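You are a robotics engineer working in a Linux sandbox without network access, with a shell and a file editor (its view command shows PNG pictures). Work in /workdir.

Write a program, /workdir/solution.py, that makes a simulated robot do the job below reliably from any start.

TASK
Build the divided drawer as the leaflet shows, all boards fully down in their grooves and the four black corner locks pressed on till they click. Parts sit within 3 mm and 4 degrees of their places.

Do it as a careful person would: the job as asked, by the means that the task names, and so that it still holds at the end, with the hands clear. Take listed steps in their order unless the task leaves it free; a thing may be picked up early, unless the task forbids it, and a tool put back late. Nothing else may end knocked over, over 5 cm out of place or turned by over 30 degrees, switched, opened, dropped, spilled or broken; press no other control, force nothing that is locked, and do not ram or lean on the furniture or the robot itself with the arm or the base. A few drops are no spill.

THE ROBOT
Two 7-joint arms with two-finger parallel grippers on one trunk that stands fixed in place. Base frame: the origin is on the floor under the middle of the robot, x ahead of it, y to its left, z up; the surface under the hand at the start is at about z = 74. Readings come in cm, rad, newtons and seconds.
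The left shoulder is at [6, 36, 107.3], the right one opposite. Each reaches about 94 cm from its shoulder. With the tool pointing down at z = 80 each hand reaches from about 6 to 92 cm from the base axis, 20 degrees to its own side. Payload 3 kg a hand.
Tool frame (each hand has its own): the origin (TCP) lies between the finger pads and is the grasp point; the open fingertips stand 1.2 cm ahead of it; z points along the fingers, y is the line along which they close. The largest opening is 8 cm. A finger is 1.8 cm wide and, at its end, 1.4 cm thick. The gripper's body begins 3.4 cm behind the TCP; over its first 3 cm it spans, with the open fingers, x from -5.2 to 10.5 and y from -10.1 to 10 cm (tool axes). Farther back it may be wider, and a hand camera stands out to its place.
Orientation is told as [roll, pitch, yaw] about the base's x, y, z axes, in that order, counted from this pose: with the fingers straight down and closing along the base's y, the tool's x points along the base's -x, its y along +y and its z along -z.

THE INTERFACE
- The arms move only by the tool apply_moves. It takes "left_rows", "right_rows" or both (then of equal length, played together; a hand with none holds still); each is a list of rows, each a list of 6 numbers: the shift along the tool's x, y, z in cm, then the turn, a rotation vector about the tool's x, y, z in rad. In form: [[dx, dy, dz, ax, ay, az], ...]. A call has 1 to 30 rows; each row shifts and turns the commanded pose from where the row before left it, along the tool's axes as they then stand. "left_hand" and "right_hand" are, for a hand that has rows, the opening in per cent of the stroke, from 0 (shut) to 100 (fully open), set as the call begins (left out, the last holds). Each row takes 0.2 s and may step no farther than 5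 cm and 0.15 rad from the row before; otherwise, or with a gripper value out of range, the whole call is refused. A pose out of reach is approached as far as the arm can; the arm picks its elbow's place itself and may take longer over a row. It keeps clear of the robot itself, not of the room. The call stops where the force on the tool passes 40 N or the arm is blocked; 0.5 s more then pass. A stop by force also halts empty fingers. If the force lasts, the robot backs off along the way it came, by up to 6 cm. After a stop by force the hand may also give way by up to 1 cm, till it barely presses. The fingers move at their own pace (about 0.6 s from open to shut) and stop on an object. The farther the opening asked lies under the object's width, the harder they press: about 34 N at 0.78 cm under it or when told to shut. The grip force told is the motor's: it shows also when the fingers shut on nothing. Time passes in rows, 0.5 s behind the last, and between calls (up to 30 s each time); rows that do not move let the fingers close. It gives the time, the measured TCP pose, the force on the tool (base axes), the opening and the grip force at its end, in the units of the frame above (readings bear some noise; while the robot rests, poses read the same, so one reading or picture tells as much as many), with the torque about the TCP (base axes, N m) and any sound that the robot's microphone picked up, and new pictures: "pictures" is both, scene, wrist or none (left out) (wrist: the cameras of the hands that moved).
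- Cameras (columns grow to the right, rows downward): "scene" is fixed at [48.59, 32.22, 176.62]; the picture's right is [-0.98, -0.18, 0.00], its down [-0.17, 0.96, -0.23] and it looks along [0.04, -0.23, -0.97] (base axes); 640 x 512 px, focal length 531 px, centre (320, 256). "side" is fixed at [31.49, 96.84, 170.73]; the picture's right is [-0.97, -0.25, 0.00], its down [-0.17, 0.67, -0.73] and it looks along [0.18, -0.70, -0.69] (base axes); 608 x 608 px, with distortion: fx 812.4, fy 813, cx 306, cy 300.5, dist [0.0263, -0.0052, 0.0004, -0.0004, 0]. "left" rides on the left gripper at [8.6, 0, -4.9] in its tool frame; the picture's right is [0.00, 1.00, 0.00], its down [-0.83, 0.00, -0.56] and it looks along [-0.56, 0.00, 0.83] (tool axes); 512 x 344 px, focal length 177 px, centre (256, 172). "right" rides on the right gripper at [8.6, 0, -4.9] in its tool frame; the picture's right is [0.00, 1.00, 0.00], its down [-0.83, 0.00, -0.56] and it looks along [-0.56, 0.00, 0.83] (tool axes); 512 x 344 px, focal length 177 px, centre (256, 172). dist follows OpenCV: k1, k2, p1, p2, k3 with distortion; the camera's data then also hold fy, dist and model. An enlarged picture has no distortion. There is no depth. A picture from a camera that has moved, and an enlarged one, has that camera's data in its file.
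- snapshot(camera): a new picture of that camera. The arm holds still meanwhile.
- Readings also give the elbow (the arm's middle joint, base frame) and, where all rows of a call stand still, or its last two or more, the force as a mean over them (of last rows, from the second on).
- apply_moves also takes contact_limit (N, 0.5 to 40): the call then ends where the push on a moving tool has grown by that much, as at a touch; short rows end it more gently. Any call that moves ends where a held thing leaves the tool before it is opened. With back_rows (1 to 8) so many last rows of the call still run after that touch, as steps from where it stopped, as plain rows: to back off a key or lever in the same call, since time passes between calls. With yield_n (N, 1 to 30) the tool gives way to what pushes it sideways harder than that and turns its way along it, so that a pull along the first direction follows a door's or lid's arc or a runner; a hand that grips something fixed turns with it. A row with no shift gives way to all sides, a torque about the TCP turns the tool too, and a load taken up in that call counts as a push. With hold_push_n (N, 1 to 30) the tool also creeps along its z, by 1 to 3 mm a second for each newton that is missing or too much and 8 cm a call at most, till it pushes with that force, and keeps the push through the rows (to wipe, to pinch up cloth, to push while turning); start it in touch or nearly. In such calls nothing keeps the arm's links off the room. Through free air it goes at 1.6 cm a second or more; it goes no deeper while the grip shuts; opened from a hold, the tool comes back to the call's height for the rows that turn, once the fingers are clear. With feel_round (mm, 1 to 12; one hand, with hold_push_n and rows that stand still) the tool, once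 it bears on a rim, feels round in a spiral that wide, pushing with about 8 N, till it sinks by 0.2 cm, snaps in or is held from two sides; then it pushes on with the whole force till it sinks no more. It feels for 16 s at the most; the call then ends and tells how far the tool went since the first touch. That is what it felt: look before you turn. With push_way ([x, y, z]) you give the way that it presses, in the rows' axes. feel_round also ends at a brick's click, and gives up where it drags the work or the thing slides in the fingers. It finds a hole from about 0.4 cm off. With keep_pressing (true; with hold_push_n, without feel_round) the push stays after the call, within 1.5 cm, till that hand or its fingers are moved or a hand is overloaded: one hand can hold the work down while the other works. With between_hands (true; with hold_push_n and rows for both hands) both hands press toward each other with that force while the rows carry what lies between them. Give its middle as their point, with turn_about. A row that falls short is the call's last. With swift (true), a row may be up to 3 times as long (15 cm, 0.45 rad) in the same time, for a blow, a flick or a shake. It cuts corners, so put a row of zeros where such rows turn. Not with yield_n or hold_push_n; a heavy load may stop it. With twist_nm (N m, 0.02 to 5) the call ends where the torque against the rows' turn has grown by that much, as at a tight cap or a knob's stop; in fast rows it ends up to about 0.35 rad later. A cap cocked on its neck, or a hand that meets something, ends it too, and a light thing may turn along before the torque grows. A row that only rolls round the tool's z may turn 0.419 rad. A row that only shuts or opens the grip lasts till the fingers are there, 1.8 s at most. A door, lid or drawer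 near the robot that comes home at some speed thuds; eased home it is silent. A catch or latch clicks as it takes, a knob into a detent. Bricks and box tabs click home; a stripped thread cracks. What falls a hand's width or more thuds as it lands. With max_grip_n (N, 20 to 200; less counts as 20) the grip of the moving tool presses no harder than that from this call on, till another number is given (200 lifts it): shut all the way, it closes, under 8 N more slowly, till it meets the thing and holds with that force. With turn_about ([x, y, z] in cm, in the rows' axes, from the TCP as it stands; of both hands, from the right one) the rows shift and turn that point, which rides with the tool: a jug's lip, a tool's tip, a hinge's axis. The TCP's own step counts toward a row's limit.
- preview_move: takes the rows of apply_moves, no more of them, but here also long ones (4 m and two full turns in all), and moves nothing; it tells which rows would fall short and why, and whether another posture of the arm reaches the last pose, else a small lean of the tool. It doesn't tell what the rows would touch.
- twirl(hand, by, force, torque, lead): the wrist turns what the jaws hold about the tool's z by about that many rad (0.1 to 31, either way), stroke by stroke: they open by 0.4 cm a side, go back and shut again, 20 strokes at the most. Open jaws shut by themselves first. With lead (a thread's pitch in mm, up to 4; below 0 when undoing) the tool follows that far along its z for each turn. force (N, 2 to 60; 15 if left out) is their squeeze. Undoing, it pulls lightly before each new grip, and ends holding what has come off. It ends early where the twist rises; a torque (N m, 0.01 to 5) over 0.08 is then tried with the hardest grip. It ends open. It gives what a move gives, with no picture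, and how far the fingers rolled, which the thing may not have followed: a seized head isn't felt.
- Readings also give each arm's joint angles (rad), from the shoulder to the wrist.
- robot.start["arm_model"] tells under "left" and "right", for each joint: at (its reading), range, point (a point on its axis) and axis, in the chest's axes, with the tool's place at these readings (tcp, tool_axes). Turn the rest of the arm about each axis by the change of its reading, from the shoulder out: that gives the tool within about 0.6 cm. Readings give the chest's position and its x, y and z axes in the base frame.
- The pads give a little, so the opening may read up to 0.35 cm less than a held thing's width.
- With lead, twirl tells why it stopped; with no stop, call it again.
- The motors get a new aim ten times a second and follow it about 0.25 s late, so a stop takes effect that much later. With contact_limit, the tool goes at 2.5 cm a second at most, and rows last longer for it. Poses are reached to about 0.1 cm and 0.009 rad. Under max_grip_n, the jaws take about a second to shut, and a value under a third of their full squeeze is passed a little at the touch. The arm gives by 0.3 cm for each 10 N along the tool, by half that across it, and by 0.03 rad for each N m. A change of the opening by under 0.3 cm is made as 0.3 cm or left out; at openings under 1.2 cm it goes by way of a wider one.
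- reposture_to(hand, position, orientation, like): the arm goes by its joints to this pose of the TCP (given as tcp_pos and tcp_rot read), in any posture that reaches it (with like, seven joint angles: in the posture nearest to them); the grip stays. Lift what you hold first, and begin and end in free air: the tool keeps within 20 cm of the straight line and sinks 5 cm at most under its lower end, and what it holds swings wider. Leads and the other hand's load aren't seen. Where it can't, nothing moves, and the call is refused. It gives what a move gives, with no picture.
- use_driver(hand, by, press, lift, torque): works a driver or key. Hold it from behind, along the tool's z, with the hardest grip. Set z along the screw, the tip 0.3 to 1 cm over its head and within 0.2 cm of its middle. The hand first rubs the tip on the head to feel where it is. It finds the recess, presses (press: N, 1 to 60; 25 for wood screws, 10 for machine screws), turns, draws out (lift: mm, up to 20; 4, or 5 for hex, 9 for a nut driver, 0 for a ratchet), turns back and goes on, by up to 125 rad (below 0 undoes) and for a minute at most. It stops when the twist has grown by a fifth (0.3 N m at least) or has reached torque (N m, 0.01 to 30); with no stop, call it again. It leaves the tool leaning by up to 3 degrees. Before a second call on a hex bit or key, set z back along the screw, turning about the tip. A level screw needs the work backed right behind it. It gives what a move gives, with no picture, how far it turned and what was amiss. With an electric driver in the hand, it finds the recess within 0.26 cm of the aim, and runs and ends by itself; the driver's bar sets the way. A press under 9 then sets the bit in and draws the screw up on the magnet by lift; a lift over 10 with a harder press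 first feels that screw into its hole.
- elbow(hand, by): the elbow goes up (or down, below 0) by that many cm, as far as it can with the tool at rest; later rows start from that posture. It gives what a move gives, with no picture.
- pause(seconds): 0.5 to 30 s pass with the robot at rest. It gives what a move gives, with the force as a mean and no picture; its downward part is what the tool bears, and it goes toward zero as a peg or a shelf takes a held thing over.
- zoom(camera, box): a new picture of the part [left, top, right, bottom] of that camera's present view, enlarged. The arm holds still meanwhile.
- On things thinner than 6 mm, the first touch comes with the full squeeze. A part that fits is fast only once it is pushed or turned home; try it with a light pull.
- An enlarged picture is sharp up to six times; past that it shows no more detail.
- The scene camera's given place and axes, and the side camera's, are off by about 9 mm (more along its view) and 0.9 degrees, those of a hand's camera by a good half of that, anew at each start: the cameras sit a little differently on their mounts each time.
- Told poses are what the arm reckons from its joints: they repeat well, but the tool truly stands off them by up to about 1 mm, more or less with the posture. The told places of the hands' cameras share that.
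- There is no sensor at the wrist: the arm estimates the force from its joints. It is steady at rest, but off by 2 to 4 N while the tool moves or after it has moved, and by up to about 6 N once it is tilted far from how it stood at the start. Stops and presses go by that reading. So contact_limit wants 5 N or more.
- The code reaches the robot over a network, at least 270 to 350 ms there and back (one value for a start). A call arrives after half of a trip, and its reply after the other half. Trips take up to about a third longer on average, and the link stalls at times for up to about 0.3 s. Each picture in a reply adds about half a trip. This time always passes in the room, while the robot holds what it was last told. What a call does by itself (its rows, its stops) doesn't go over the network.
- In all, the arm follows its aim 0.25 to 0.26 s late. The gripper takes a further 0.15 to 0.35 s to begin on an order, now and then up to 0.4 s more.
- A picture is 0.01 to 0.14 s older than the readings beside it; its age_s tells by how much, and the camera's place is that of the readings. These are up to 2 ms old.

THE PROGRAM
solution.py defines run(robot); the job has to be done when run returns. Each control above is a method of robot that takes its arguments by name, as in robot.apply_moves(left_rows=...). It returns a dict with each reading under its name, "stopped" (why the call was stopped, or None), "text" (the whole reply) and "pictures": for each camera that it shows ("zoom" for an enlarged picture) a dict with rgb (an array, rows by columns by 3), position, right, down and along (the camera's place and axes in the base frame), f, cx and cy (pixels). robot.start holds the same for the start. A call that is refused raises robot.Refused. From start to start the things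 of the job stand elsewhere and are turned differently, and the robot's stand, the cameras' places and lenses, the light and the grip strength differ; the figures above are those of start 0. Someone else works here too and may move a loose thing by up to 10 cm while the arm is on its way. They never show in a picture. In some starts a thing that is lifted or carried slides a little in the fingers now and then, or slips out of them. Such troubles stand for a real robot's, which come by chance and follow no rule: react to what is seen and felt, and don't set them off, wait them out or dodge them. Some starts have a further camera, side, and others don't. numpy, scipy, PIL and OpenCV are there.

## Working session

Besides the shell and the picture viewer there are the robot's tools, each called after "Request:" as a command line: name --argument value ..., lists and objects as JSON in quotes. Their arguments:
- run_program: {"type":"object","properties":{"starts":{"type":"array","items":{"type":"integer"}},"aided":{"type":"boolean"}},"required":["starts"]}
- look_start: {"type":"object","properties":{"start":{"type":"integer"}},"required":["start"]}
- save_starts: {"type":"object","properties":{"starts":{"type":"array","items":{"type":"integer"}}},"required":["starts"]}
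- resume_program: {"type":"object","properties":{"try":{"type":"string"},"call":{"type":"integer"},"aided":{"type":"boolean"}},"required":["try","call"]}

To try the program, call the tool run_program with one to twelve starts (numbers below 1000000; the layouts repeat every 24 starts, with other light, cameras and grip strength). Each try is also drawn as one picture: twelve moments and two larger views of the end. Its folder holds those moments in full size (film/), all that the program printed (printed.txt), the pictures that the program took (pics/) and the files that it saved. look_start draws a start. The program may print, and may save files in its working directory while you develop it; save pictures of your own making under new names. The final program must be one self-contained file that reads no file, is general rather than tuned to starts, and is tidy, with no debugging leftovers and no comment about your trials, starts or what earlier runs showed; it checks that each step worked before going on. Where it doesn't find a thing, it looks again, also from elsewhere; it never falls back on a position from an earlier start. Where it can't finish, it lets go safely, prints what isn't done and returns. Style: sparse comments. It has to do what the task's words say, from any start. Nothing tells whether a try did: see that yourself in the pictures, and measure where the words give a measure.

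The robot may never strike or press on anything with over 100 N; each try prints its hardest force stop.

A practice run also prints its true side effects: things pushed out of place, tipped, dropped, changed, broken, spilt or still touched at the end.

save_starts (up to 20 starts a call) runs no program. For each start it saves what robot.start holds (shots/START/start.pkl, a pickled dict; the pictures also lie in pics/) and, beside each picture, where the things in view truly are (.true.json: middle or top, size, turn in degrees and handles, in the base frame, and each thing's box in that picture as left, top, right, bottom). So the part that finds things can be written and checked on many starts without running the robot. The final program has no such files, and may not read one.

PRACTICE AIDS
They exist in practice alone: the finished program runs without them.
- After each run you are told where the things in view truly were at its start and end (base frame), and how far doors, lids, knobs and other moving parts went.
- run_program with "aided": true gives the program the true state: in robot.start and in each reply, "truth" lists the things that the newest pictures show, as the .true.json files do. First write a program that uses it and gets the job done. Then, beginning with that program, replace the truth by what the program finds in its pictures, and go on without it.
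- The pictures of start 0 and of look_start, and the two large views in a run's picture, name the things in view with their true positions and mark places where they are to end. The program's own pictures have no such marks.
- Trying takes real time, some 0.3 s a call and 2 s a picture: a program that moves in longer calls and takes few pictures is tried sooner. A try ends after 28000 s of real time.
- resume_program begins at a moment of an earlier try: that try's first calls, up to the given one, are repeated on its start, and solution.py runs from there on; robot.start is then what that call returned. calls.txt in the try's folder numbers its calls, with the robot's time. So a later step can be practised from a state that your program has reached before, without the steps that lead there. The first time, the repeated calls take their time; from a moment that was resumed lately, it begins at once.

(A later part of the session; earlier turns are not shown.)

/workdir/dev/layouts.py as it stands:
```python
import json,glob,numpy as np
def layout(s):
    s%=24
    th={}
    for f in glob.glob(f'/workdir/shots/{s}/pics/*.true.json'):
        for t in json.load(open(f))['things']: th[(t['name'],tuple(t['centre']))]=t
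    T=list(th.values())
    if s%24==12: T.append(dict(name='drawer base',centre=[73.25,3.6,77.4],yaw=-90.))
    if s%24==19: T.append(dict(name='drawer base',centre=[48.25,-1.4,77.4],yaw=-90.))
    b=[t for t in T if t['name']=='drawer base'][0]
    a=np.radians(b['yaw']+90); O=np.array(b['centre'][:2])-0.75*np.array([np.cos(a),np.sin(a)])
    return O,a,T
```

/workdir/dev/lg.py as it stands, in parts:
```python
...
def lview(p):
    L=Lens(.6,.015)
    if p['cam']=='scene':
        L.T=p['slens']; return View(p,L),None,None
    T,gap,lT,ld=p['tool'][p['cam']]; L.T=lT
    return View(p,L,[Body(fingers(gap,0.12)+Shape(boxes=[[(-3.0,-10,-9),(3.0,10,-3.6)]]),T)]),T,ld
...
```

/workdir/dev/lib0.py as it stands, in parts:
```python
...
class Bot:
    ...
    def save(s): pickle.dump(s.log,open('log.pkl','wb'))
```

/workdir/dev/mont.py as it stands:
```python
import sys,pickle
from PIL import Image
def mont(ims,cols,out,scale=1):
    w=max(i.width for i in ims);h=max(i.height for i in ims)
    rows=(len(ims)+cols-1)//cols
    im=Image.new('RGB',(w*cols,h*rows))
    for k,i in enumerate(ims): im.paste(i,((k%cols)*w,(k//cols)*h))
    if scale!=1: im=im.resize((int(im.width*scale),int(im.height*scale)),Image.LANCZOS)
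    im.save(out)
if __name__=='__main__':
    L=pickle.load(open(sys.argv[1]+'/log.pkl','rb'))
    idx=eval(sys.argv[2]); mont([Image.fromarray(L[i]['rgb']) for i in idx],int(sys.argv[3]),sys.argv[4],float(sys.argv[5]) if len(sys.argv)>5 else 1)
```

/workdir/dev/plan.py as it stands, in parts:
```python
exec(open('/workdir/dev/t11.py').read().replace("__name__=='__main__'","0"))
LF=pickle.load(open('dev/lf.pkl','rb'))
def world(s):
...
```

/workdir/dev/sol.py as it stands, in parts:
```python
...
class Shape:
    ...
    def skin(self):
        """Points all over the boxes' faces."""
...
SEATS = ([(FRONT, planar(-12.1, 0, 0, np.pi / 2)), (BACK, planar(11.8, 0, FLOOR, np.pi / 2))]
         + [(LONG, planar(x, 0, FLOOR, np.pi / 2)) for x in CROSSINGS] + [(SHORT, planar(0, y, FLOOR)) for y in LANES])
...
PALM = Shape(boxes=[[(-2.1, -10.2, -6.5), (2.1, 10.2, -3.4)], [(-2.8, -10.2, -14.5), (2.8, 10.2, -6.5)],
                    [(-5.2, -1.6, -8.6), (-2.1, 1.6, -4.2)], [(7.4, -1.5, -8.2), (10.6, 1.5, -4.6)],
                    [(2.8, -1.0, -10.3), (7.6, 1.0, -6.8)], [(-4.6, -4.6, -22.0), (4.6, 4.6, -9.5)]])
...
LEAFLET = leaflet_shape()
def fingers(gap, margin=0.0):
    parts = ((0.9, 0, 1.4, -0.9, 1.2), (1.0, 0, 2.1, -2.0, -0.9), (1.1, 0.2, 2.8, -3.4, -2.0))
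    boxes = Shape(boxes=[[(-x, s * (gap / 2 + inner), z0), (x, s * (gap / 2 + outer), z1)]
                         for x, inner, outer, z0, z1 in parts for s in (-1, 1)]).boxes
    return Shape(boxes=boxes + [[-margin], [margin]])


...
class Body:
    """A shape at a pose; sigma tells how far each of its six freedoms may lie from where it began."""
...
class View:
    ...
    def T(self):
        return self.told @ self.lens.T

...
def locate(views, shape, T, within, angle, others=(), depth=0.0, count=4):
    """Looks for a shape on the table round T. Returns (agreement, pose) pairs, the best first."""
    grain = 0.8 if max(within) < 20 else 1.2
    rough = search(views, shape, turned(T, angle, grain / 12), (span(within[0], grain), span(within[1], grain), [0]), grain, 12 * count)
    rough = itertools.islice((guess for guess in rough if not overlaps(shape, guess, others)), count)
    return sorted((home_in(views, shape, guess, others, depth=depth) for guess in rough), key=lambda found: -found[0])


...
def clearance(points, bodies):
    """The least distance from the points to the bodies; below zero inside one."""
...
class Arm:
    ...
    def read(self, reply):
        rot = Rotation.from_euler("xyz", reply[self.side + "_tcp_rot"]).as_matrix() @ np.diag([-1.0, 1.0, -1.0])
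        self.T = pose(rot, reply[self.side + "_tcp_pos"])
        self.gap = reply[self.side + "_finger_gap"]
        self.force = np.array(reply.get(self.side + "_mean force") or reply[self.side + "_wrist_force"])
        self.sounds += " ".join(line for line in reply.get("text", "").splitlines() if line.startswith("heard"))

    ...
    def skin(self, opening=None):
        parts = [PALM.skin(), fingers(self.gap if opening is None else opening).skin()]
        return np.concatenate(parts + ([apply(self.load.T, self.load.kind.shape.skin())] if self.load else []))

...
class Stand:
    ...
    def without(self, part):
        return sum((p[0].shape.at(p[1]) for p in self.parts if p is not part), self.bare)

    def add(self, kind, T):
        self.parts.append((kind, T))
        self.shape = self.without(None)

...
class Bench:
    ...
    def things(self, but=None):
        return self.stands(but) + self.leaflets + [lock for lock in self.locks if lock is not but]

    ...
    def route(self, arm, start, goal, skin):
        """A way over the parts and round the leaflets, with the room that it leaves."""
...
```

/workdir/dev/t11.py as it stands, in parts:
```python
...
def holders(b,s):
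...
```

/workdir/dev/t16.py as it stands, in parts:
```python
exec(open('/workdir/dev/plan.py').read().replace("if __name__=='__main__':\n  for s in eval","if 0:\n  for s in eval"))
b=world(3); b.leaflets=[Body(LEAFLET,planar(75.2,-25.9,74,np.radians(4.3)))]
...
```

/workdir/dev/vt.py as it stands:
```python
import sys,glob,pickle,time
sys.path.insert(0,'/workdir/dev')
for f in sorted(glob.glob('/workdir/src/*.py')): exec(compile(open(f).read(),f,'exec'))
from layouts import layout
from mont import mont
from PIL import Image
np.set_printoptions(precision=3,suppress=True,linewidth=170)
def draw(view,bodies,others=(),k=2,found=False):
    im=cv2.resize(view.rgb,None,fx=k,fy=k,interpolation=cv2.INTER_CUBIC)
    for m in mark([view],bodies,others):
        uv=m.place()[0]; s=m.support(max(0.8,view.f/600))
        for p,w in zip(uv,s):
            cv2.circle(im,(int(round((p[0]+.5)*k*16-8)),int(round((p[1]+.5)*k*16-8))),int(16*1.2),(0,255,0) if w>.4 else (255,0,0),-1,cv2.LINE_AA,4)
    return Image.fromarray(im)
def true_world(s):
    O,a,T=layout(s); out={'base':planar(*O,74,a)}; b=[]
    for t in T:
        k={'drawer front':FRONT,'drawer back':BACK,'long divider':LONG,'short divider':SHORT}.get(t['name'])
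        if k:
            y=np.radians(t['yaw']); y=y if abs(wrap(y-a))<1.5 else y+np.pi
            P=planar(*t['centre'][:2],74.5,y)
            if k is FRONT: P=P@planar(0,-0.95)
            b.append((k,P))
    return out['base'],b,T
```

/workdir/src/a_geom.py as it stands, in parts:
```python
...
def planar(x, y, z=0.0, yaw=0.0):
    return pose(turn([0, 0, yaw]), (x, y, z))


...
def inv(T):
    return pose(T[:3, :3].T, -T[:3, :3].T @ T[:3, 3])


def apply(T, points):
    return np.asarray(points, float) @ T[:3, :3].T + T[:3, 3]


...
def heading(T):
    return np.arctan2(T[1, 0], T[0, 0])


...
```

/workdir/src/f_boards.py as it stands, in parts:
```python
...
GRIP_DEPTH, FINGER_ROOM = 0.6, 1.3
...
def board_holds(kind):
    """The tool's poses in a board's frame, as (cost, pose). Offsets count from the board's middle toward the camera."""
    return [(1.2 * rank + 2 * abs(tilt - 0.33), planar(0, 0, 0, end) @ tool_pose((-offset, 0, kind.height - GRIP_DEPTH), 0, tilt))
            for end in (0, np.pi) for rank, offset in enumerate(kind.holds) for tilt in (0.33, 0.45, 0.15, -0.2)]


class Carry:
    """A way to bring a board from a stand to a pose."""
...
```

```bash
cd /workdir; cat dev/show.py dev/lg.py; grep -E 'leaflets|find ' runs/017_start{1,3,5,7}/trace.txt | cut -c1-150; grep -E 'PLAN lock|take_lock|press_lock|fit_lock|slid' runs/017_start7/trace.txt | cut -c1-200; grep -n 'pic' runs/017_start5/trace.txt | grep lock | head -12
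```

```text
import sys,glob
from PIL import Image
ims=[Image.open(glob.glob(f'{sys.argv[1]}/d{int(i):03d}_*')[0]) for i in sys.argv[2].split(',')]
k=float(sys.argv[3]) if len(sys.argv)>3 else 1
W=max(i.width for i in ims); cols=max(1,int(1600/k)//W); rows=[ims[i:i+cols] for i in range(0,len(ims),cols)]
im=Image.new('RGB',(W*min(cols,len(ims)),sum(max(i.height for i in r) for r in rows))); y=0
for r in rows:
    for j,i in enumerate(r): im.paste(i,(j*W,y))
    y+=max(i.height for i in r)
im.resize((int(im.width*k),int(im.height*k)),Image.LANCZOS).save('pics/a.png')
exec(open('/workdir/dev/vt.py').read())
def lview(p):
    L=Lens(.6,.015)
    if p['cam']=='scene':
        L.T=p['slens']; return View(p,L),None,None
    T,gap,lT,ld=p['tool'][p['cam']]; L.T=lT
    return View(p,L,[Body(fingers(gap,0.12)+Shape(boxes=[[(-3.0,-10,-9),(3.0,10,-3.6)]]),T)]),T,ld
class O: pass
runs/017_start1/trace.txt:[5 3] find drawer (63.13,4.34,74.00,-0.16)
runs/017_start1/trace.txt:[5 7] leaflets ['(99.51,0.57,73.98,0.07)']
runs/017_start1/trace.txt:[15 15] find holder (65.61,29.64,74.00,-0.10)
runs/017_start1/trace.txt:[15 18] find holder (61.40,-20.76,74.00,-3.63)
runs/017_start1/trace.txt:[15 30] leaflets ['(97.84,0.43,74.03,-0.37)']
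runs/017_start3/trace.txt:[5 3] find drawer (52.46,-31.84,74.00,179.70)
runs/017_start3/trace.txt:[5 7] leaflets ['(78.94,-25.73,74.02,4.34)']
runs/017_start3/trace.txt:[14 14] find holder (44.01,-7.01,74.00,-0.08)
runs/017_start3/trace.txt:[14 18] find holder (46.36,-56.59,74.00,-0.09)
runs/017_start3/trace.txt:[14 29] leaflets ['(75.19,-25.91,73.91,4.25)']
runs/017_start5/trace.txt:[5 3] find drawer (52.65,-5.98,74.00,-0.69)
runs/017_start5/trace.txt:[5 8] leaflets ['(85.34,-3.42,74.04,-10.68)']
runs/017_start5/trace.txt:[15 15] find holder (54.70,18.86,74.00,0.21)
runs/017_start5/trace.txt:[15 18] find holder (49.45,-30.27,74.00,-0.66)
runs/017_start5/trace.txt:[15 30] leaflets ['(85.15,-3.35,73.97,-9.71)']
runs/017_start7/trace.txt:[5 3] find drawer (47.25,0.96,74.00,-0.15)
runs/017_start7/trace.txt:[5 7] leaflets []
runs/017_start7/trace.txt:[14 14] find holder (50.52,23.02,74.00,-0.23)
runs/017_start7/trace.txt:[14 17] find holder (46.52,-26.71,74.00,-0.07)
runs/017_start7/trace.txt:[14 29] leaflets []
[192 46] slid 0.0 [ 0.187  0.108 -0.043  0.001 -0.001 -0.002]
[196 46] fit_lock [81.705 -8.343 74.   ] 0.53 (82.01,-8.65,74.00,0.00)
[197 46] fit_lock [ 64.205 -29.843  74.   ] 0.65 (64.50,-29.99,74.00,0.00)
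[198 47] fit_lock [ 31.205 -26.093  74.   ] 0.63 (31.25,-26.01,74.00,0.00)
[199 47] fit_lock [ 31.705 -31.593  74.   ] 0.63 (31.90,-31.57,74.00,0.00)
[199 49] PLAN lock left (31.90,-31.57,74.00,0.00) grasp (32.05,-31.61,75.52,165.00) tilt 0.2 stud (11.8, 14.05) (59.66,12.67,81.69,172.50) slack 4.9 18.0 cost 1.4
[203 50] fit_lock [ 31.897 -31.571  74.   ] 0.43 (31.82,-31.53,73.99,-0.00)
[207 50] take_lock True 2.08
[222 50] press_lock True
[222 52] PLAN lock left (31.25,-26.01,74.00,0.00) grasp (31.41,-25.99,75.53,-172.50) tilt 0.2 stud (11.8, -14.05) (59.46,-15.54,81.68,67.50) slack 9.4 4.7 cost 1.1
[225 52] fit_lock [ 31.251 -26.008  74.001] 0.43 (31.18,-26.00,73.99,-0.00)
[229 52] take_lock True 2.08
[241 53] press_lock True
[241 53] PLAN lock right (64.50,-29.99,74.00,0.00) grasp (64.19,-29.91,75.61,-15.00) tilt 0.35 stud (-10.8, -13.8) (36.60,-14.97,81.85,-22.50) slack 10.6 6.0 cost 2.6
[256 56] fit_lock [ 64.496 -29.987  74.001] 0.5 (64.50,-29.93,74.00,0.00)
[260 56] take_lock True 2.08
[270 56] press_lock True
[270 57] PLAN lock right (82.01,-8.65,74.00,0.00) grasp (81.70,-8.65,75.61,-0.00) tilt 0.35 stud (-10.8, 13.8) (36.93,12.83,81.92,-82.50) slack 4.7 16.8 cost 0.9
[273 57] fit_lock [82.014 -8.655 74.   ] 0.0 (81.38,-7.51,74.00,0.00)
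[273 57] take_lock False 3.78
[277 57] fit_lock [93.715 -7.071 74.   ] 0.53 (94.15,-7.25,74.00,-0.00)
[277 59] PLAN lock none
[277 62] PLAN lock none
[277 64] PLAN lock none
[277 65] PLAN lock none
[277 66] PLAN lock none
[277 67] PLAN lock none
133:[166 45] pic 27 lock
135:[167 45] pic 28 lock
137:[168 45] pic 29 lock
139:[169 45] pic 30 lock
142:[173 58] pic 31 lock
161:[197 71] pic 33 lock
175:[214 84] pic 35 lock
179:[218 84] pic 36 lock
181:[219 85] pic 37 lock
184:[224 97] pic 38 lock
188:[228 97] pic 39 lock
190:[229 98] pic 40 lock
```

```bash
cd /workdir; ls runs/017_start7 | grep -E 'survey|lock' | tr '\n' ' '; python3 dev/show.py runs/017_start7 2 0.95; cp pics/a.png pics/b.png; python3 dev/show.py runs/017_start5 31,33,35 0.7
```

```text
d000_survey.jpg d002_survey.jpg d035_lock.jpg d036_lock.jpg d037_lock.jpg d038_lock.jpg d039_lock.jpg d041_lock.jpg d044_lock.jpg d046_lock.jpg d047_lock.jpg 
```

View /workdir/pics/b.png

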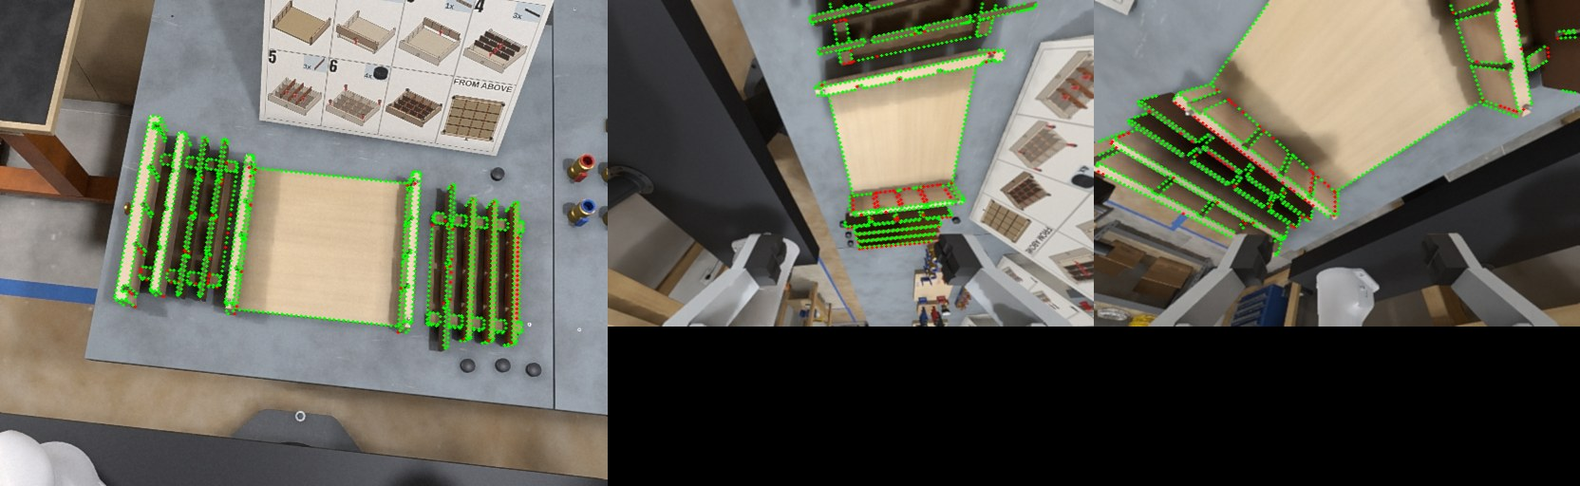

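View /workdir/pics/a.png

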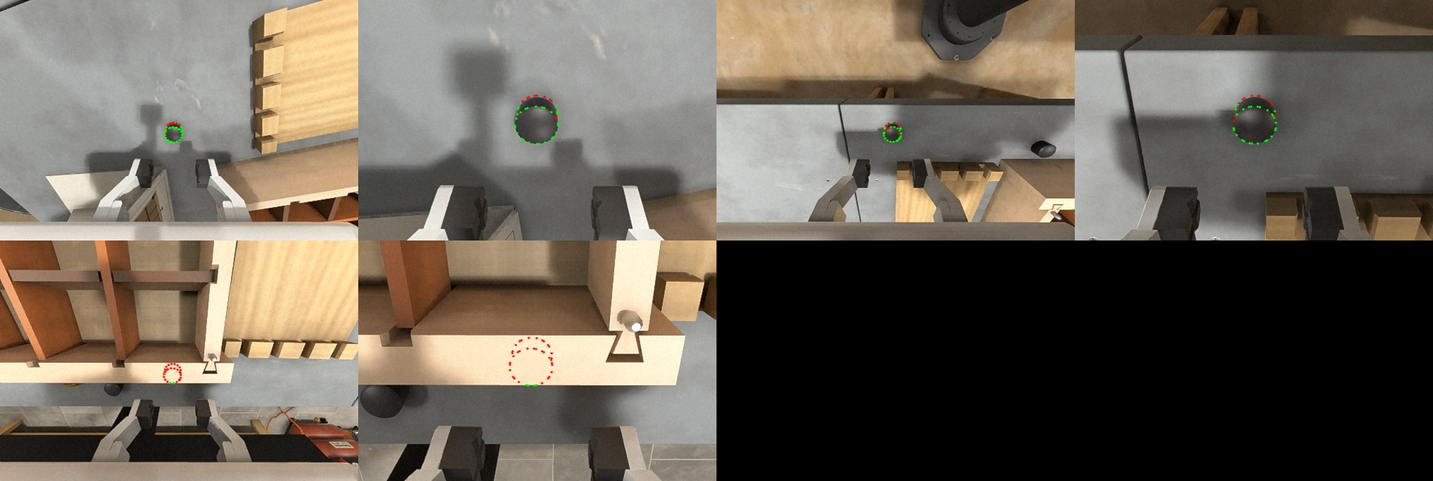

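```bash
cd /workdir; python3 dev/show.py runs/017_start5 32,34 1.0; cp pics/a.png pics/b.png; ls runs/017_start7 | grep track | tail -3;  python3 dev/show.py runs/017_start7 40,42,45 0.75
```

```text
d040_track.jpg
d042_track.jpg
d045_track.jpg
```

View /workdir/pics/b.png

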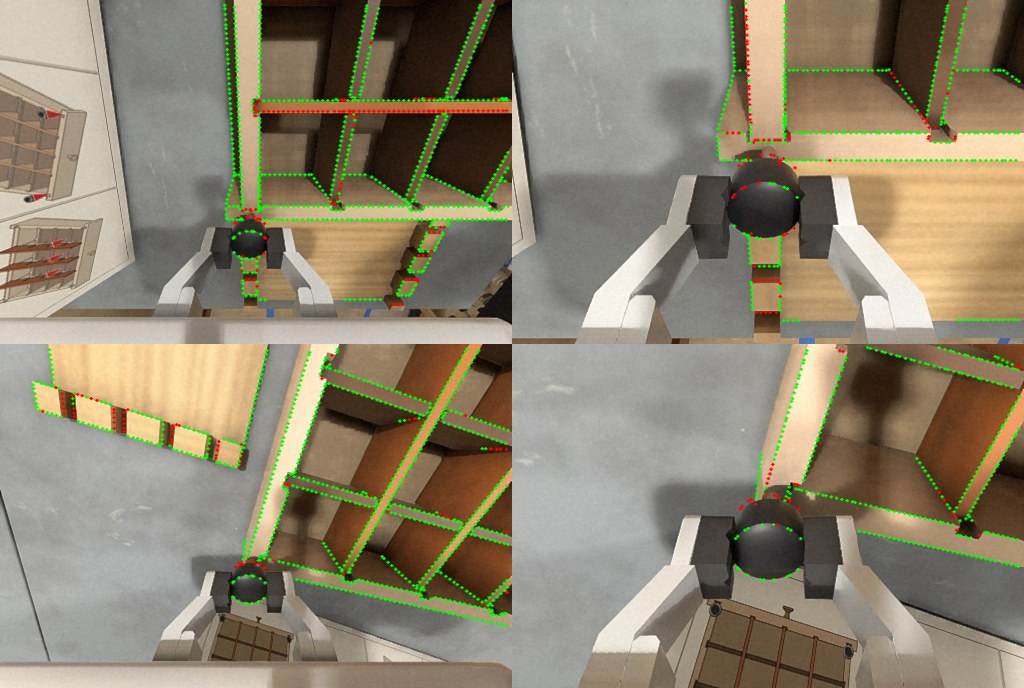

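View /workdir/pics/a.png

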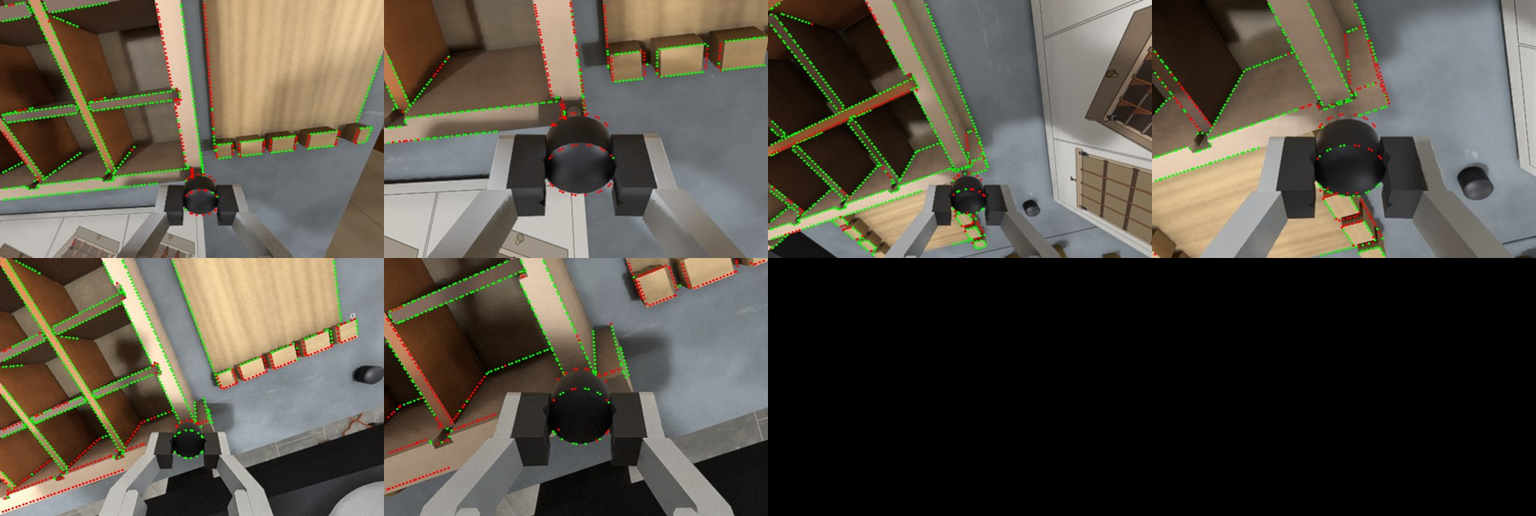

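```bash
cd /workdir; for s in 1 3 5 7; do echo start $s; grep -E 'gauge [0-9]' runs/017_start$s/trace.txt | awk '$4>0.15' | cut -c1-150; grep -E 'INSPECT' runs/017_start$s/trace.txt | cut -c1-60 | tr '\n' ';'; echo; done; grep -E -A22 'PLAN short' runs/017_start5/trace.txt | grep -E 'guarded|gauge|PLAN' | cut -c1-150 | head -20
cat > dev/t18.py <<'EOF'
exec(open('/workdir/dev/plan.py').read().replace("__name__=='__main__'","0"))
L=pickle.load(open('runs/017_start3/log.pkl','rb'))
b=world(3); b.drawer.T,b.holders[0].T,b.holders[1].T=L[-1]['stands']
b.leaflets=[Body(LEAFLET,planar(75.19,-25.91,73.91,np.radians(4.25)))]
for k,s in SEATS[:4]: b.drawer.add(k,s)
h=b.holders[0]; h.parts=h.parts[3:]; h.shape=h.without(None)
kind,seat=SEATS[4]
cs=[Carry(arm,h,h.parts[0],hold,b.drawer.T@g,cost) for arm in b.arms for g in (seat,seat@planar(0,0,0,np.pi)) for cost,hold in board_holds(kind)]
for c in sorted([c for c in cs if np.isfinite(c.cost)],key=lambda c:c.cost)[:14]:
    hand=fingers(kind.thickness+FINGER_ROOM).skin(); rest=b.things(h)+[Body(h.without(c.board),h.T)]
    print(c.arm.side,c.hold[:3,3],round(c.cost,1),[round(clearance(apply(T,PALM.skin()),b.things()),2) for T in (c.pick,c.put)],round(clearance(apply(c.pick,hand),rest),2),round(b.route(c.arm,c.pick,c.put,np.r_[PALM.skin(),apply(inv(c.hold),kind.shape.skin())])[0],2))
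EOF
python3 dev/t18.py
```

```text
start 1
[25 31] gauge 0.355 [ 0.016  0.071 -0.145  0.001 -0.015 -0.002] 0.74 gap 1.78
[36 32] INSPECT front down;[54 34] INSPECT back down;[72 36] INSPECT long divider down;[90 37] INSPECT long divider down;
start 3
[36 32] INSPECT front down;[54 34] INSPECT back down;[73 36] INSPECT long divider down;[92 38] INSPECT long divider down;
start 5
[24 31] gauge 0.264 [-0.073  0.007 -0.09   0.001  0.013 -0.001] 0.74 gap 1.78
[47 34] gauge 0.243 [-0.138 -0.021  0.091 -0.     0.008 -0.001] 0.68 gap 1.2
[33 32] INSPECT front down;[52 34] INSPECT back down;[71 36] INSPECT long divider down;[90 38] INSPECT long divider down;[108 39] INSPECT long divider down;[126 41] INSPECT short divider down;[145 42] INSPECT short divider down;[163 44] INSPECT short divider down;
start 7
[24 30] gauge 0.389 [ 0.025  0.034 -0.141  0.001 -0.019 -0.001] 0.7 gap 1.79
[42 32] gauge 0.566 [ 0.138  0.033 -0.442  0.001 -0.008  0.002] 0.71 gap 1.79
[139 40] gauge 0.635 [ 0.031 -0.051  0.186 -0.    -0.034  0.001] 0.46 gap 0.61
[157 42] gauge 0.832 [-0.121 -0.077  0.302  0.     0.04   0.002] 0.6 gap 0.61
[33 31] INSPECT front [-0.101  0.001  0.302 -0.001  0.004 -0;[53 33] INSPECT front down;[71 34] INSPECT back down;[90 36] INSPECT long divider down;[112 38] INSPECT long divider down;[130 40] INSPECT long divider down;[148 42] INSPECT short divider down;[170 44] INSPECT short divider down;[192 46] INSPECT short divider down;
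[108 39] PLAN short divider right holder slot [0.   1.75] hold [-3.3  0.   4. ] tilt 0.33 camx -1 slack 19.6 18.9 cost 0.2
[112 39] guarded -2.97 went [ 0.06  0.   -2.95] z 78.56 F [-1.55  0.7  -1.27] gap 1.9 
[117 40] gauge 0.044 [-0.006 -0.032  0.003  0.001 -0.     0.001] 0.57 gap 0.6
[119 40] guarded -3.07 went [ 0.    0.03 -3.03] z 83.06 F [-0.72  0.97 -0.79] gap 0.6 
[121 40] gauge 0.038 [-0.038 -0.001  0.001  0.    -0.    -0.   ] 0.61 gap 0.6
[122 40] guarded -4.84 went [ 0.08  0.   -4.22] z 78.84 F [-0.9  0.1 -0.3] gap 0.6 STOP
[126 41] PLAN short divider right holder slot [ 0.   -1.75] hold [-3.3  0.   4. ] tilt 0.33 camx -1 slack 19.1 17.7 cost 0.3
[130 41] guarded -2.94 went [ 0.    0.03 -2.88] z 78.62 F [-0.28 -0.03 -0.37] gap 1.9 
[135 41] gauge 0.058 [ 0.012 -0.036  0.001  0.    -0.     0.002] 0.62 gap 0.6
[138 42] guarded -3.14 went [-0.09 -0.02 -3.18] z 83.05 F [-1.63  0.36 -1.1 ] gap 0.6 
[140 42] gauge 0.028 [ 0.015  0.016 -0.    -0.    -0.    -0.001] 0.58 gap 0.6
[141 42] guarded -4.76 went [ 0.06  0.05 -4.15] z 78.9 F [-0.7  0.2 -1.1] gap 0.6 STOP
[145 42] PLAN short divider right holder slot [ 0.   -5.25] hold [-3.3  0.   4. ] tilt 0.33 camx -1 slack 18.9 16.6 cost 0.4
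[149 43] guarded -2.98 went [-0.03 -0.07 -2.94] z 78.64 F [-0.23 -0.02 -0.04] gap 1.9 
[154 43] gauge 0.043 [-0.003 -0.026  0.001  0.001 -0.     0.001] 0.58 gap 0.6
[156 44] guarded -3.2 went [-0.12  0.03 -3.21] z 83.05 F [-0.89  0.53 -0.78] gap 0.6 
[158 44] gauge 0.017 [ 0.012  0.004  0.003  0.001 -0.    -0.001] 0.57 gap 0.6
[159 44] guarded -4.79 went [ 0.1   0.04 -4.18] z 78.87 F [-1.2 -0.3 -1.4] gap 0.6 STOP
0 0.65 42 [2, 1, 4, None] 0.2
1 0.53 47 [6, 11, 5, 2] 0.2
2 0.75 44 [8, 5, 6, 4] 0.2
3 0.39 37 [3, 7, 1, 0] 0.2
4 0.59 44 [21, 9, 4, 5] 0.2
5 0.77 66 [15, 1, 7, 9] 0.2
6 0.75 50 [3, 9, 5, 10] 0.2
7 0.74 45 [5, 6, 8, None] 0.2
8 0.7 39 [None, 0, None, 2] 0.2
9 0.71 48 [None, 9, 3, 13] 0.3
10 0.47 43 [5, 16, 26, 2] 0.3
11 0.75 39 [5, 2, 8, 12] 0.3
12 0.5 50 [7, 4, 33, 0] 0.2
13 0.49 56 [11, 5, 4, 6] 0.2
14 0.7 56 [10, 7, 8, 4] 0.2
15 0.76 70 [9, 3, 7, None] 0.2
16 0.74 40 [5, 2, None, 1] 0.2
17 0.72 40 [None, 5, 2, 7] 0.2
18 0.79 51 [32, 8, 1, 3] 0.3
19 0.65 48 [5, 4, 3, 6] 0.3
20 0.73 52 [6, 3, 5, 14] 0.3
21 0.74 55 [15, 6, 7, 34] 0.3
22 0.75 47 [1, 0, 4, 2] 0.3
23 0.74 72 [3, 5, 8, 4] 0.2
32 0.64 44 [10, 0, None, 2] 0.3
36 0.75 49 [5, 7, 2, 3] 0.3
46 0.77 48 [4, 18, 5, 3] 0.2
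60 0.68 46 [3, 23, 1, 0] 0.3
1000 0.7 48 [0, 6, None, 1] 0.2
1001 0.69 52 [None, 5, 2, None] 0.3
1002 0.44 45 [7, 10, 4, 1] 0.2
1003 0.72 49 [5, 7, 2, 6] 0.2
1004 0.27 36 [2, 7, 1, 3] 0.2
1005 0.7 69 [None, 2, 1, 4] 0.2
1006 0.72 68 [3, 1, 6, 5] 0.2
1007 0.72 60 [9, 2, 3, 1] 0.2
right [-4.7  0.   4. ] 0.9 [np.float64(0.78), np.float64(1.14)] 0.08 5.0
right [ 4.7 -0.   4. ] 0.9 [np.float64(0.78), np.float64(1.14)] 0.09 5.0
right [-4.7  0.   4. ] 0.9 [np.float64(0.78), np.float64(1.14)] 0.08 5.0
right [-4.7  0.   4. ] 1.1 [np.float64(0.39), np.float64(0.75)] 0.08 5.0
right [ 4.7 -0.   4. ] 1.1 [np.float64(0.78), np.float64(1.14)] 0.09 4.74
right [ 4.7 -0.   4. ] 1.1 [np.float64(0.39), np.float64(0.75)] 0.08 5.0
right [-4.7  0.   4. ] 1.2 [np.float64(0.39), np.float64(0.75)] 0.08 5.0
right [ 4.7 -0.   4. ] 1.3 [np.float64(1.29), np.float64(1.65)] 0.1 5.0
right [-4.7  0.   4. ] 1.3 [np.float64(1.29), np.float64(1.65)] 0.1 5.0
right [-4.7  0.   4. ] 1.3 [np.float64(1.29), np.float64(1.65)] 0.1 4.25
right [ 4.7 -0.   4. ] 1.4 [np.float64(0.39), np.float64(0.75)] 0.08 4.74
right [ 4.7 -0.   4. ] 1.6 [np.float64(1.29), np.float64(1.65)] 0.1 4.25
left [ 4.7 -0.   4. ] 1.9 [np.float64(1.16), np.float64(1.32)] 0.09 5.0
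left [-4.7  0.   4. ] 1.9 [np.float64(0.47), np.float64(1.32)] 0.07 5.0
```

```bash
cd /workdir; sed -i 's/^if __name__==.__main__.:/if MAIN:/' dev/t11.py dev/plan.py; sed -i '1s/.*/MAIN=False; exec(open("\/workdir\/dev\/t11.py").read())\nMAIN="plan.py" in sys.argv[0]/' dev/plan.py; sed -i '1i MAIN="t11.py" in __import__("sys").argv[0]' dev/t11.py; cat dev/tr.py dev/t15.py; sed -n '/^\[131/,/^\[171/p' runs/017_start7/trace.txt | grep -v pic | cut -c1-150
```

```text
exec(open('/workdir/dev/lg.py').read())
run,c0,c1=sys.argv[1],int(sys.argv[2]),int(sys.argv[3])
log=pickle.load(open(f'/workdir/runs/{run}/log.pkl','rb'))
for i,p in enumerate(log):
    if not c0<=p['call']<=c1 or p['cam']=='scene' or p['f']>250: continue
    T,gap,lT,ld=p['tool'][p['cam']]
    if ld is None or not p['truth']: continue
    tr=p['truth']['things'] if isinstance(p['truth'],dict) else p['truth']
    t=min(tr,key=lambda t:np.linalg.norm(np.array(t['centre'])-T[:3,3])+10*(t['foot_top_z'][1]<T[2,3]-.5))
    B=T@ld; h=t['size'][2]
    print(p['call'],t['name'],t['size'],'tilt',t['tilt'],t['foot_top_z'],'true centre in tool',apply(inv(T),t['centre']),'prior belief',apply(ld,(0,0,2.3)),'pitch',round(np.degrees(np.arcsin(-B[2,0])),1),'world',t['centre'])
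exec(open('/workdir/dev/lg.py').read())
K={'drawer front':FRONT,'drawer back':BACK,'long divider':LONG,'short divider':SHORT}
for run in sys.argv[1:]:
  log=pickle.load(open(f'/workdir/runs/{run}/log.pkl','rb')); first=None; out=[]
  for i,p in enumerate(log[:-1]):
    if p['cam']=='scene': continue
    if p['tool'][p['cam']][3] is None: first=None; continue
    if log[i+1]['cam']!=p['cam'] or log[i+1]['f']<=p['f'] or not p['truth']: continue
    v,T,ld=lview(p); z=lview(log[i+1])[0]
    tr=p['truth']['things'] if isinstance(p['truth'],dict) else p['truth']
    t=min(tr,key=lambda t:np.linalg.norm(np.array(t['centre'])-T[:3,3])+10*(t['foot_top_z'][1]<T[2,3]-.5))
    if t['name'] not in K: continue
    kind=K[t['name']]
    if first is None:
        first=ld; arm=O(); arm.load=Load(kind.shape,ld,kind.thickness); out.append('\n  '+kind.name[:8])
    arm.T=T; d=gauge_board(arm,[v,z]); B=T@arm.load.T
    tp=np.degrees(np.arcsin((t['foot_top_z'][1]-t['foot_top_z'][0]-kind.height*np.cos(np.radians(t['tilt'])))/kind.length))
    e=apply(inv(B),t['centre'])-(0,0,kind.height/2)
    out.append(f"{p['call']}:{abs(np.degrees(np.arcsin(B[2,0]))):.1f}/{tp:.1f}({e[0]:.1f},{e[2]:.1f})")
  print(run,' '.join(out).replace('-0.0','0').replace('0.0','0'))
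```

```bash
cd /workdir; sed -i 's/Load(kind.shape,ld,kind.thickness)/Load(kind,ld,None)/' dev/t15.py; python3 dev/t15.py 017_start7 017_start1; awk -F'[][ ]' '$2>=131 && $2<=171' runs/017_start7/trace.txt | grep -v pic | cut -c1-150;  awk -F'[][ ]' '$2>=15 && $2<=53' runs/017_start7/trace.txt | grep -E 'guarded|INSP' | cut -c1-150
```

```text
017_start7 
  front 23:1.4/0.6(0.1,0.1) 27:0.2/0.9(0,0.1) 
  front 41:0.5/0.2(0.1,0.1) 47:0/0.6(0,0.1) 
  back 61:0.5/0.4(0,0) 65:0.4/0.2(0,0) 
  long div 79:0.4/0.4(-0.1,-0.1) 84:0.1/0.4(-0.1,-0.1) 
  long div 98:0.4/0.4(0,0) 106:0.3/0.2(-0.1,0) 
  long div 120:0.4/0.4(0,-0.1) 124:0/0.2(0,0) 
  short di 138:1.7/0.2(0,-0.2) 142:0.3/2.2(0,-0.2) 
  short di 156:2.6/0.7(0.1,-0.4) 159:0.2/2.0(0.1,-0.4) 164:0.2/1.8(0.1,-0.4) 
  short di 179:0/0.2(0,-0.1) 186:0.1/0.5(0,-0.2)
017_start1 
  front 24:1.3/0.7(0,0) 30:0.1/0.7(0,0) 
  back 44:0/0(0,-0.1) 48:0.2/0.2(0,-0.1) 
  long div 62:0.1/0.2(0,-0.1) 66:0.3/0.2(-0.1,-0.1) 
  long div 80:0.1/0(0,0) 84:0.1/0(0,-0.1)
[132 40] track holder True [-0.032 -0.014  0.007  0.001  0.     0.001] 1.1
[133 40] align 0.43 -4/4,2 slack 5.3
[134 40] guarded -3.02 went [-0.06 -0.03 -3.02] z 78.52 F [-1.72  0.02  0.19] gap 1.89 
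[135 40] grip [-4.448 -0.     2.733] gap 0.61
[139 40] gauge 0.635 [ 0.031 -0.051  0.186 -0.    -0.034  0.001] 0.46 gap 0.61
[139 41] track drawer True [ 0.014  0.003 -0.035  0.001 -0.002 -0.   ] 0.84
[140 41] align 0.62 16/2,-7 3/4,-1 slack 15.1
[141 41] guarded -3.05 went [-0.11 -0.07 -3.06] z 82.99 F [-1.05  2.13 -0.59] gap 0.61 
[143 41] gauge 0.036 [ 0.01   0.027  0.011 -0.001  0.001  0.001] 0.47 gap 0.61
[144 41] guarded -4.79 went [ 0.09  0.04 -4.07] z 78.92 F [-0.6  0.9  2.6] gap 0.61 STOP
[148 42] INSPECT short divider down
[148 42] PLAN short divider left holder slot [ 0.   -1.75] hold [ 3.3 -0.   4. ] tilt 0.33 camx 1 slack 5.4 14.7 cost 0.3
[150 42] track holder True [ 0.016  0.011  0.014  0.    -0.002 -0.   ] 1.11
[151 42] align 0.46 4/1,5 slack 5.8
[152 42] guarded -3.02 went [ 0.03  0.01 -3.07] z 78.48 F [-1.75  0.55  0.93] gap 1.89 
[153 42] grip [-4.468 -0.     2.616] gap 0.61
[157 42] gauge 0.832 [-0.121 -0.077  0.302  0.     0.04   0.002] 0.6 gap 0.61
[157 42] track drawer True [ 0.097  0.088 -0.127  0.006 -0.003  0.002] 1.02
[160 43] gauge 0.06 [ 0.003  0.039 -0.001  0.     0.    -0.002] 0.51 gap 0.61
[160 43] track drawer True [ 0.001  0.005  0.02   0.001 -0.001 -0.   ] 1.04
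[162 43] align 0.74 -17/4,-5 -5/-12,1 -1/6,-1 slack 15.0
[163 43] guarded -3.16 went [ 0.06  0.   -3.21] z 82.72 F [-2.5  -1.39  0.46] gap 0.61 
[165 44] gauge 0.051 [ 0.015 -0.019 -0.003  0.     0.     0.002] 0.49 gap 0.61
[166 44] guarded -4.75 went [ 0.13  0.03 -3.94] z 78.78 F [-1.8 -0.1  1.4] gap 0.61 STOP
[170 44] INSPECT short divider down
[170 44] PLAN short divider left holder slot [ 0.   -5.25] hold [ 3.3 -0.   4. ] tilt 0.45 camx 1 slack 3.2 13.9 cost 1.4
[19 29] guarded -2.97 went [-0.06  0.   -2.99] z 80.1 F [-0.97 -1.04  1.82] gap 3.07 
[26 30] guarded -2.28 went [ 0.02  0.   -2.25] z 84.83 F [-0.77 -0.09 -1.07] gap 1.79 
[29 30] guarded -5.73 went [ 0.07 -0.03 -5.18] z 79.65 F [-3.   0.2 -3.2] gap 1.79 STOP
[33 31] INSPECT front [-0.101  0.001  0.302 -0.001  0.004 -0.   ]
[37 31] guarded -3.02 went [-0.01 -0.02 -3.01] z 79.99 F [-1.84 -1.04  0.8 ] gap 3.1 
[46 32] guarded -2.28 went [ 0.   -0.01 -2.22] z 85.2 F [-1.24  3.22 -3.24] gap 1.79 
[49 32] guarded -5.76 went [ 0.09  0.08 -5.2 ] z 80.0 F [-0.6  0.5 -1.7] gap 1.79 STOP
[53 33] INSPECT front down
```

```bash
cd /workdir; cat dev/vt.py; cat > dev/t19.py <<'EOF'
exec(open('/workdir/dev/lg.py').read())
L=pickle.load(open('runs/017_start7/log.pkl','rb'))
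vs=[]
for p in L[:5]:
    q=dict(p); q['slens']=L[6]['slens']; q['tool']={k:(v[0],v[1],L[6]['tool'][k][2],None) for k,v in p['tool'].items()}
    vs.append(lview(q)[0])
for v in vs:
    t=time.time(); r=locate([v],LEAFLET,planar(75,0,74),(40,60),1.0,[],0.0,4)
    print([(round(s,2),T[:2,3].round(1).tolist(),round(np.degrees(heading(T)))) for s,T in r],round(time.time()-t,1))
r=locate(vs[:3],LEAFLET,planar(75,0,74),(50,100),np.pi,[],0.0,10)
print([(round(s,2),T[:2,3].round(1).tolist(),round(np.degrees(heading(T)))) for s,T in r])
from PIL import Image
Image.fromarray(np.vstack([np.hstack([v.rgb for v in vs[1:3]]),np.hstack([v.rgb for v in vs[3:5]])])).save('pics/a.png')
EOF
python3 dev/t19.py; python3 -c "
import pickle,numpy as np
LF=pickle.load(open('dev/lf.pkl','rb'))
for s in range(24): print(s, LF[s][0] if not hasattr(LF[s][0],'shape') else '', LF[s][1] and LF[s][1][0][:2,3].round(1))
" | head -30
```

```text
import sys,glob,pickle,time
sys.path.insert(0,'/workdir/dev')
for f in sorted(glob.glob('/workdir/src/*.py')): exec(compile(open(f).read(),f,'exec'))
from layouts import layout
from mont import mont
from PIL import Image
np.set_printoptions(precision=3,suppress=True,linewidth=170)
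def draw(view,bodies,others=(),k=2,found=False):
    im=cv2.resize(view.rgb,None,fx=k,fy=k,interpolation=cv2.INTER_CUBIC)
    for m in mark([view],bodies,others):
        uv=m.place()[0]; s=m.support(max(0.8,view.f/600))
        for p,w in zip(uv,s):
            cv2.circle(im,(int(round((p[0]+.5)*k*16-8)),int(round((p[1]+.5)*k*16-8))),int(16*1.2),(0,255,0) if w>.4 else (255,0,0),-1,cv2.LINE_AA,4)
    return Image.fromarray(im)
def true_world(s):
    O,a,T=layout(s); out={'base':planar(*O,74,a)}; b=[]
    for t in T:
        k={'drawer front':FRONT,'drawer back':BACK,'long divider':LONG,'short divider':SHORT}.get(t['name'])
        if k:
            y=np.radians(t['yaw']); y=y if abs(wrap(y-a))<1.5 else y+np.pi
            P=planar(*t['centre'][:2],74.5,y)
            if k is FRONT: P=P@planar(0,-0.95)
            b.append((k,P))
    return out['base'],b,T
[(0.78, [78.7, -9.3], -3), (0.37, [45.9, -1.2], 0), (0.36, [45.9, 4.8], -1), (0.33, [51.9, 1.5], -3)] 1.0
[(0.08, [36.0, -54.3], 0), (0.07, [36.0, -24.0], 0), (0.07, [35.9, -37.2], 0), (0.06, [35.9, -33.6], 0)] 0.7
[(0.03, [36.6, 22.0], -1), (0.02, [36.7, 19.2], -2), (0.0, [36.7, 15.0], -2), (0.0, [36.3, 9.6], 0)] 0.7
[(0.67, [78.7, -9.3], -3), (0.64, [35.4, 15.3], 0), (0.03, [36.4, -17.7], 1), (0.02, [36.2, -14.1], 0)] 0.7
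[(0.72, [78.6, -9.3], -3), (0.65, [78.0, -20.0], -3), (0.54, [78.9, -5.0], -3), (0.51, [79.2, 1.6], -3)] 0.7
[(0.36, [46.7, -30.0], 90), (0.34, [26.1, -0.6], 0), (0.33, [26.0, 15.4], 1), (0.31, [26.1, 13.3], 1), (0.31, [45.9, -4.2], 0), (0.31, [26.2, 4.0], 1), (0.3, [26.2, 7.8], 1), (0.29, [35.6, 2.7], 0), (0.26, [35.6, 9.6], 0), (0.26, [35.6, -0.9], -1)]
0  [86.1  3.2]
1  [97.9  0.6]
2  [89.3 -8.2]
3  [ 75.3 -25.8]
4  [ 80.7 -34.6]
5  []
6  [ 78.3 -44.4]
7  []
8  [88.5 24.7]
9  [ 81.  -31.5]
10  [92.6  4.3]
11  [75.4 44. ]
12  [103.2  -2.5]
13  [89.3 -5.4]
14  []
15  []
16  [80.6  3.3]
17  [90.  21.9]
18  []
19  [77.4 -9.5]
20  [103.7 -13.4]
21  [98.3 -2.4]
22  [98.8  5.9]
23  [99.4  8.7]
```

View /workdir/pics/a.png

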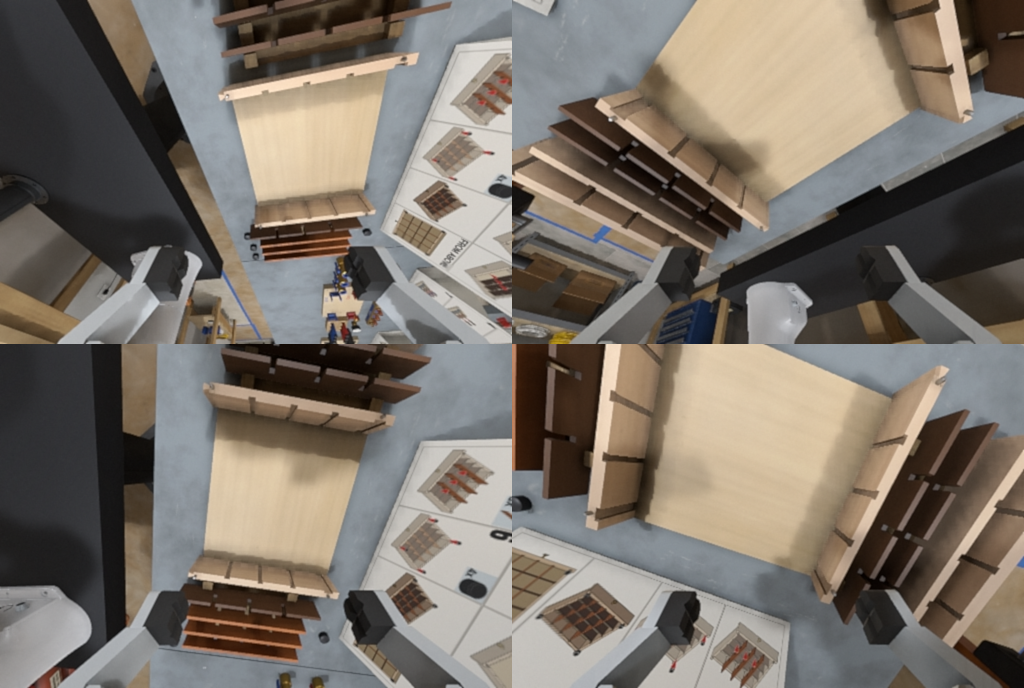

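```bash
cd /workdir; ls runs/017_start7 | grep gauge; python3 dev/show.py runs/017_start7 $(ls runs/017_start7 | grep gauge | tail -2 | cut -c2-4 | sed 's/^0*//' | paste -sd,) 1.5; grep ready runs/017_start7/trace.txt
```

```text
d004_gauge.jpg
d008_gauge.jpg
d024_gauge.jpg
d028_gauge.jpg
[14 10] ready left 4 0.62 [-0.45  -0.366  1.047  0.003 -0.005  0.006] (47.52,-1.45,73.98,0.06)
[252 55] ready right 4 0.62 [ 0.272  0.052  0.244 -0.008 -0.001  0.003] (47.77,-1.27,74.08,-0.33)
```

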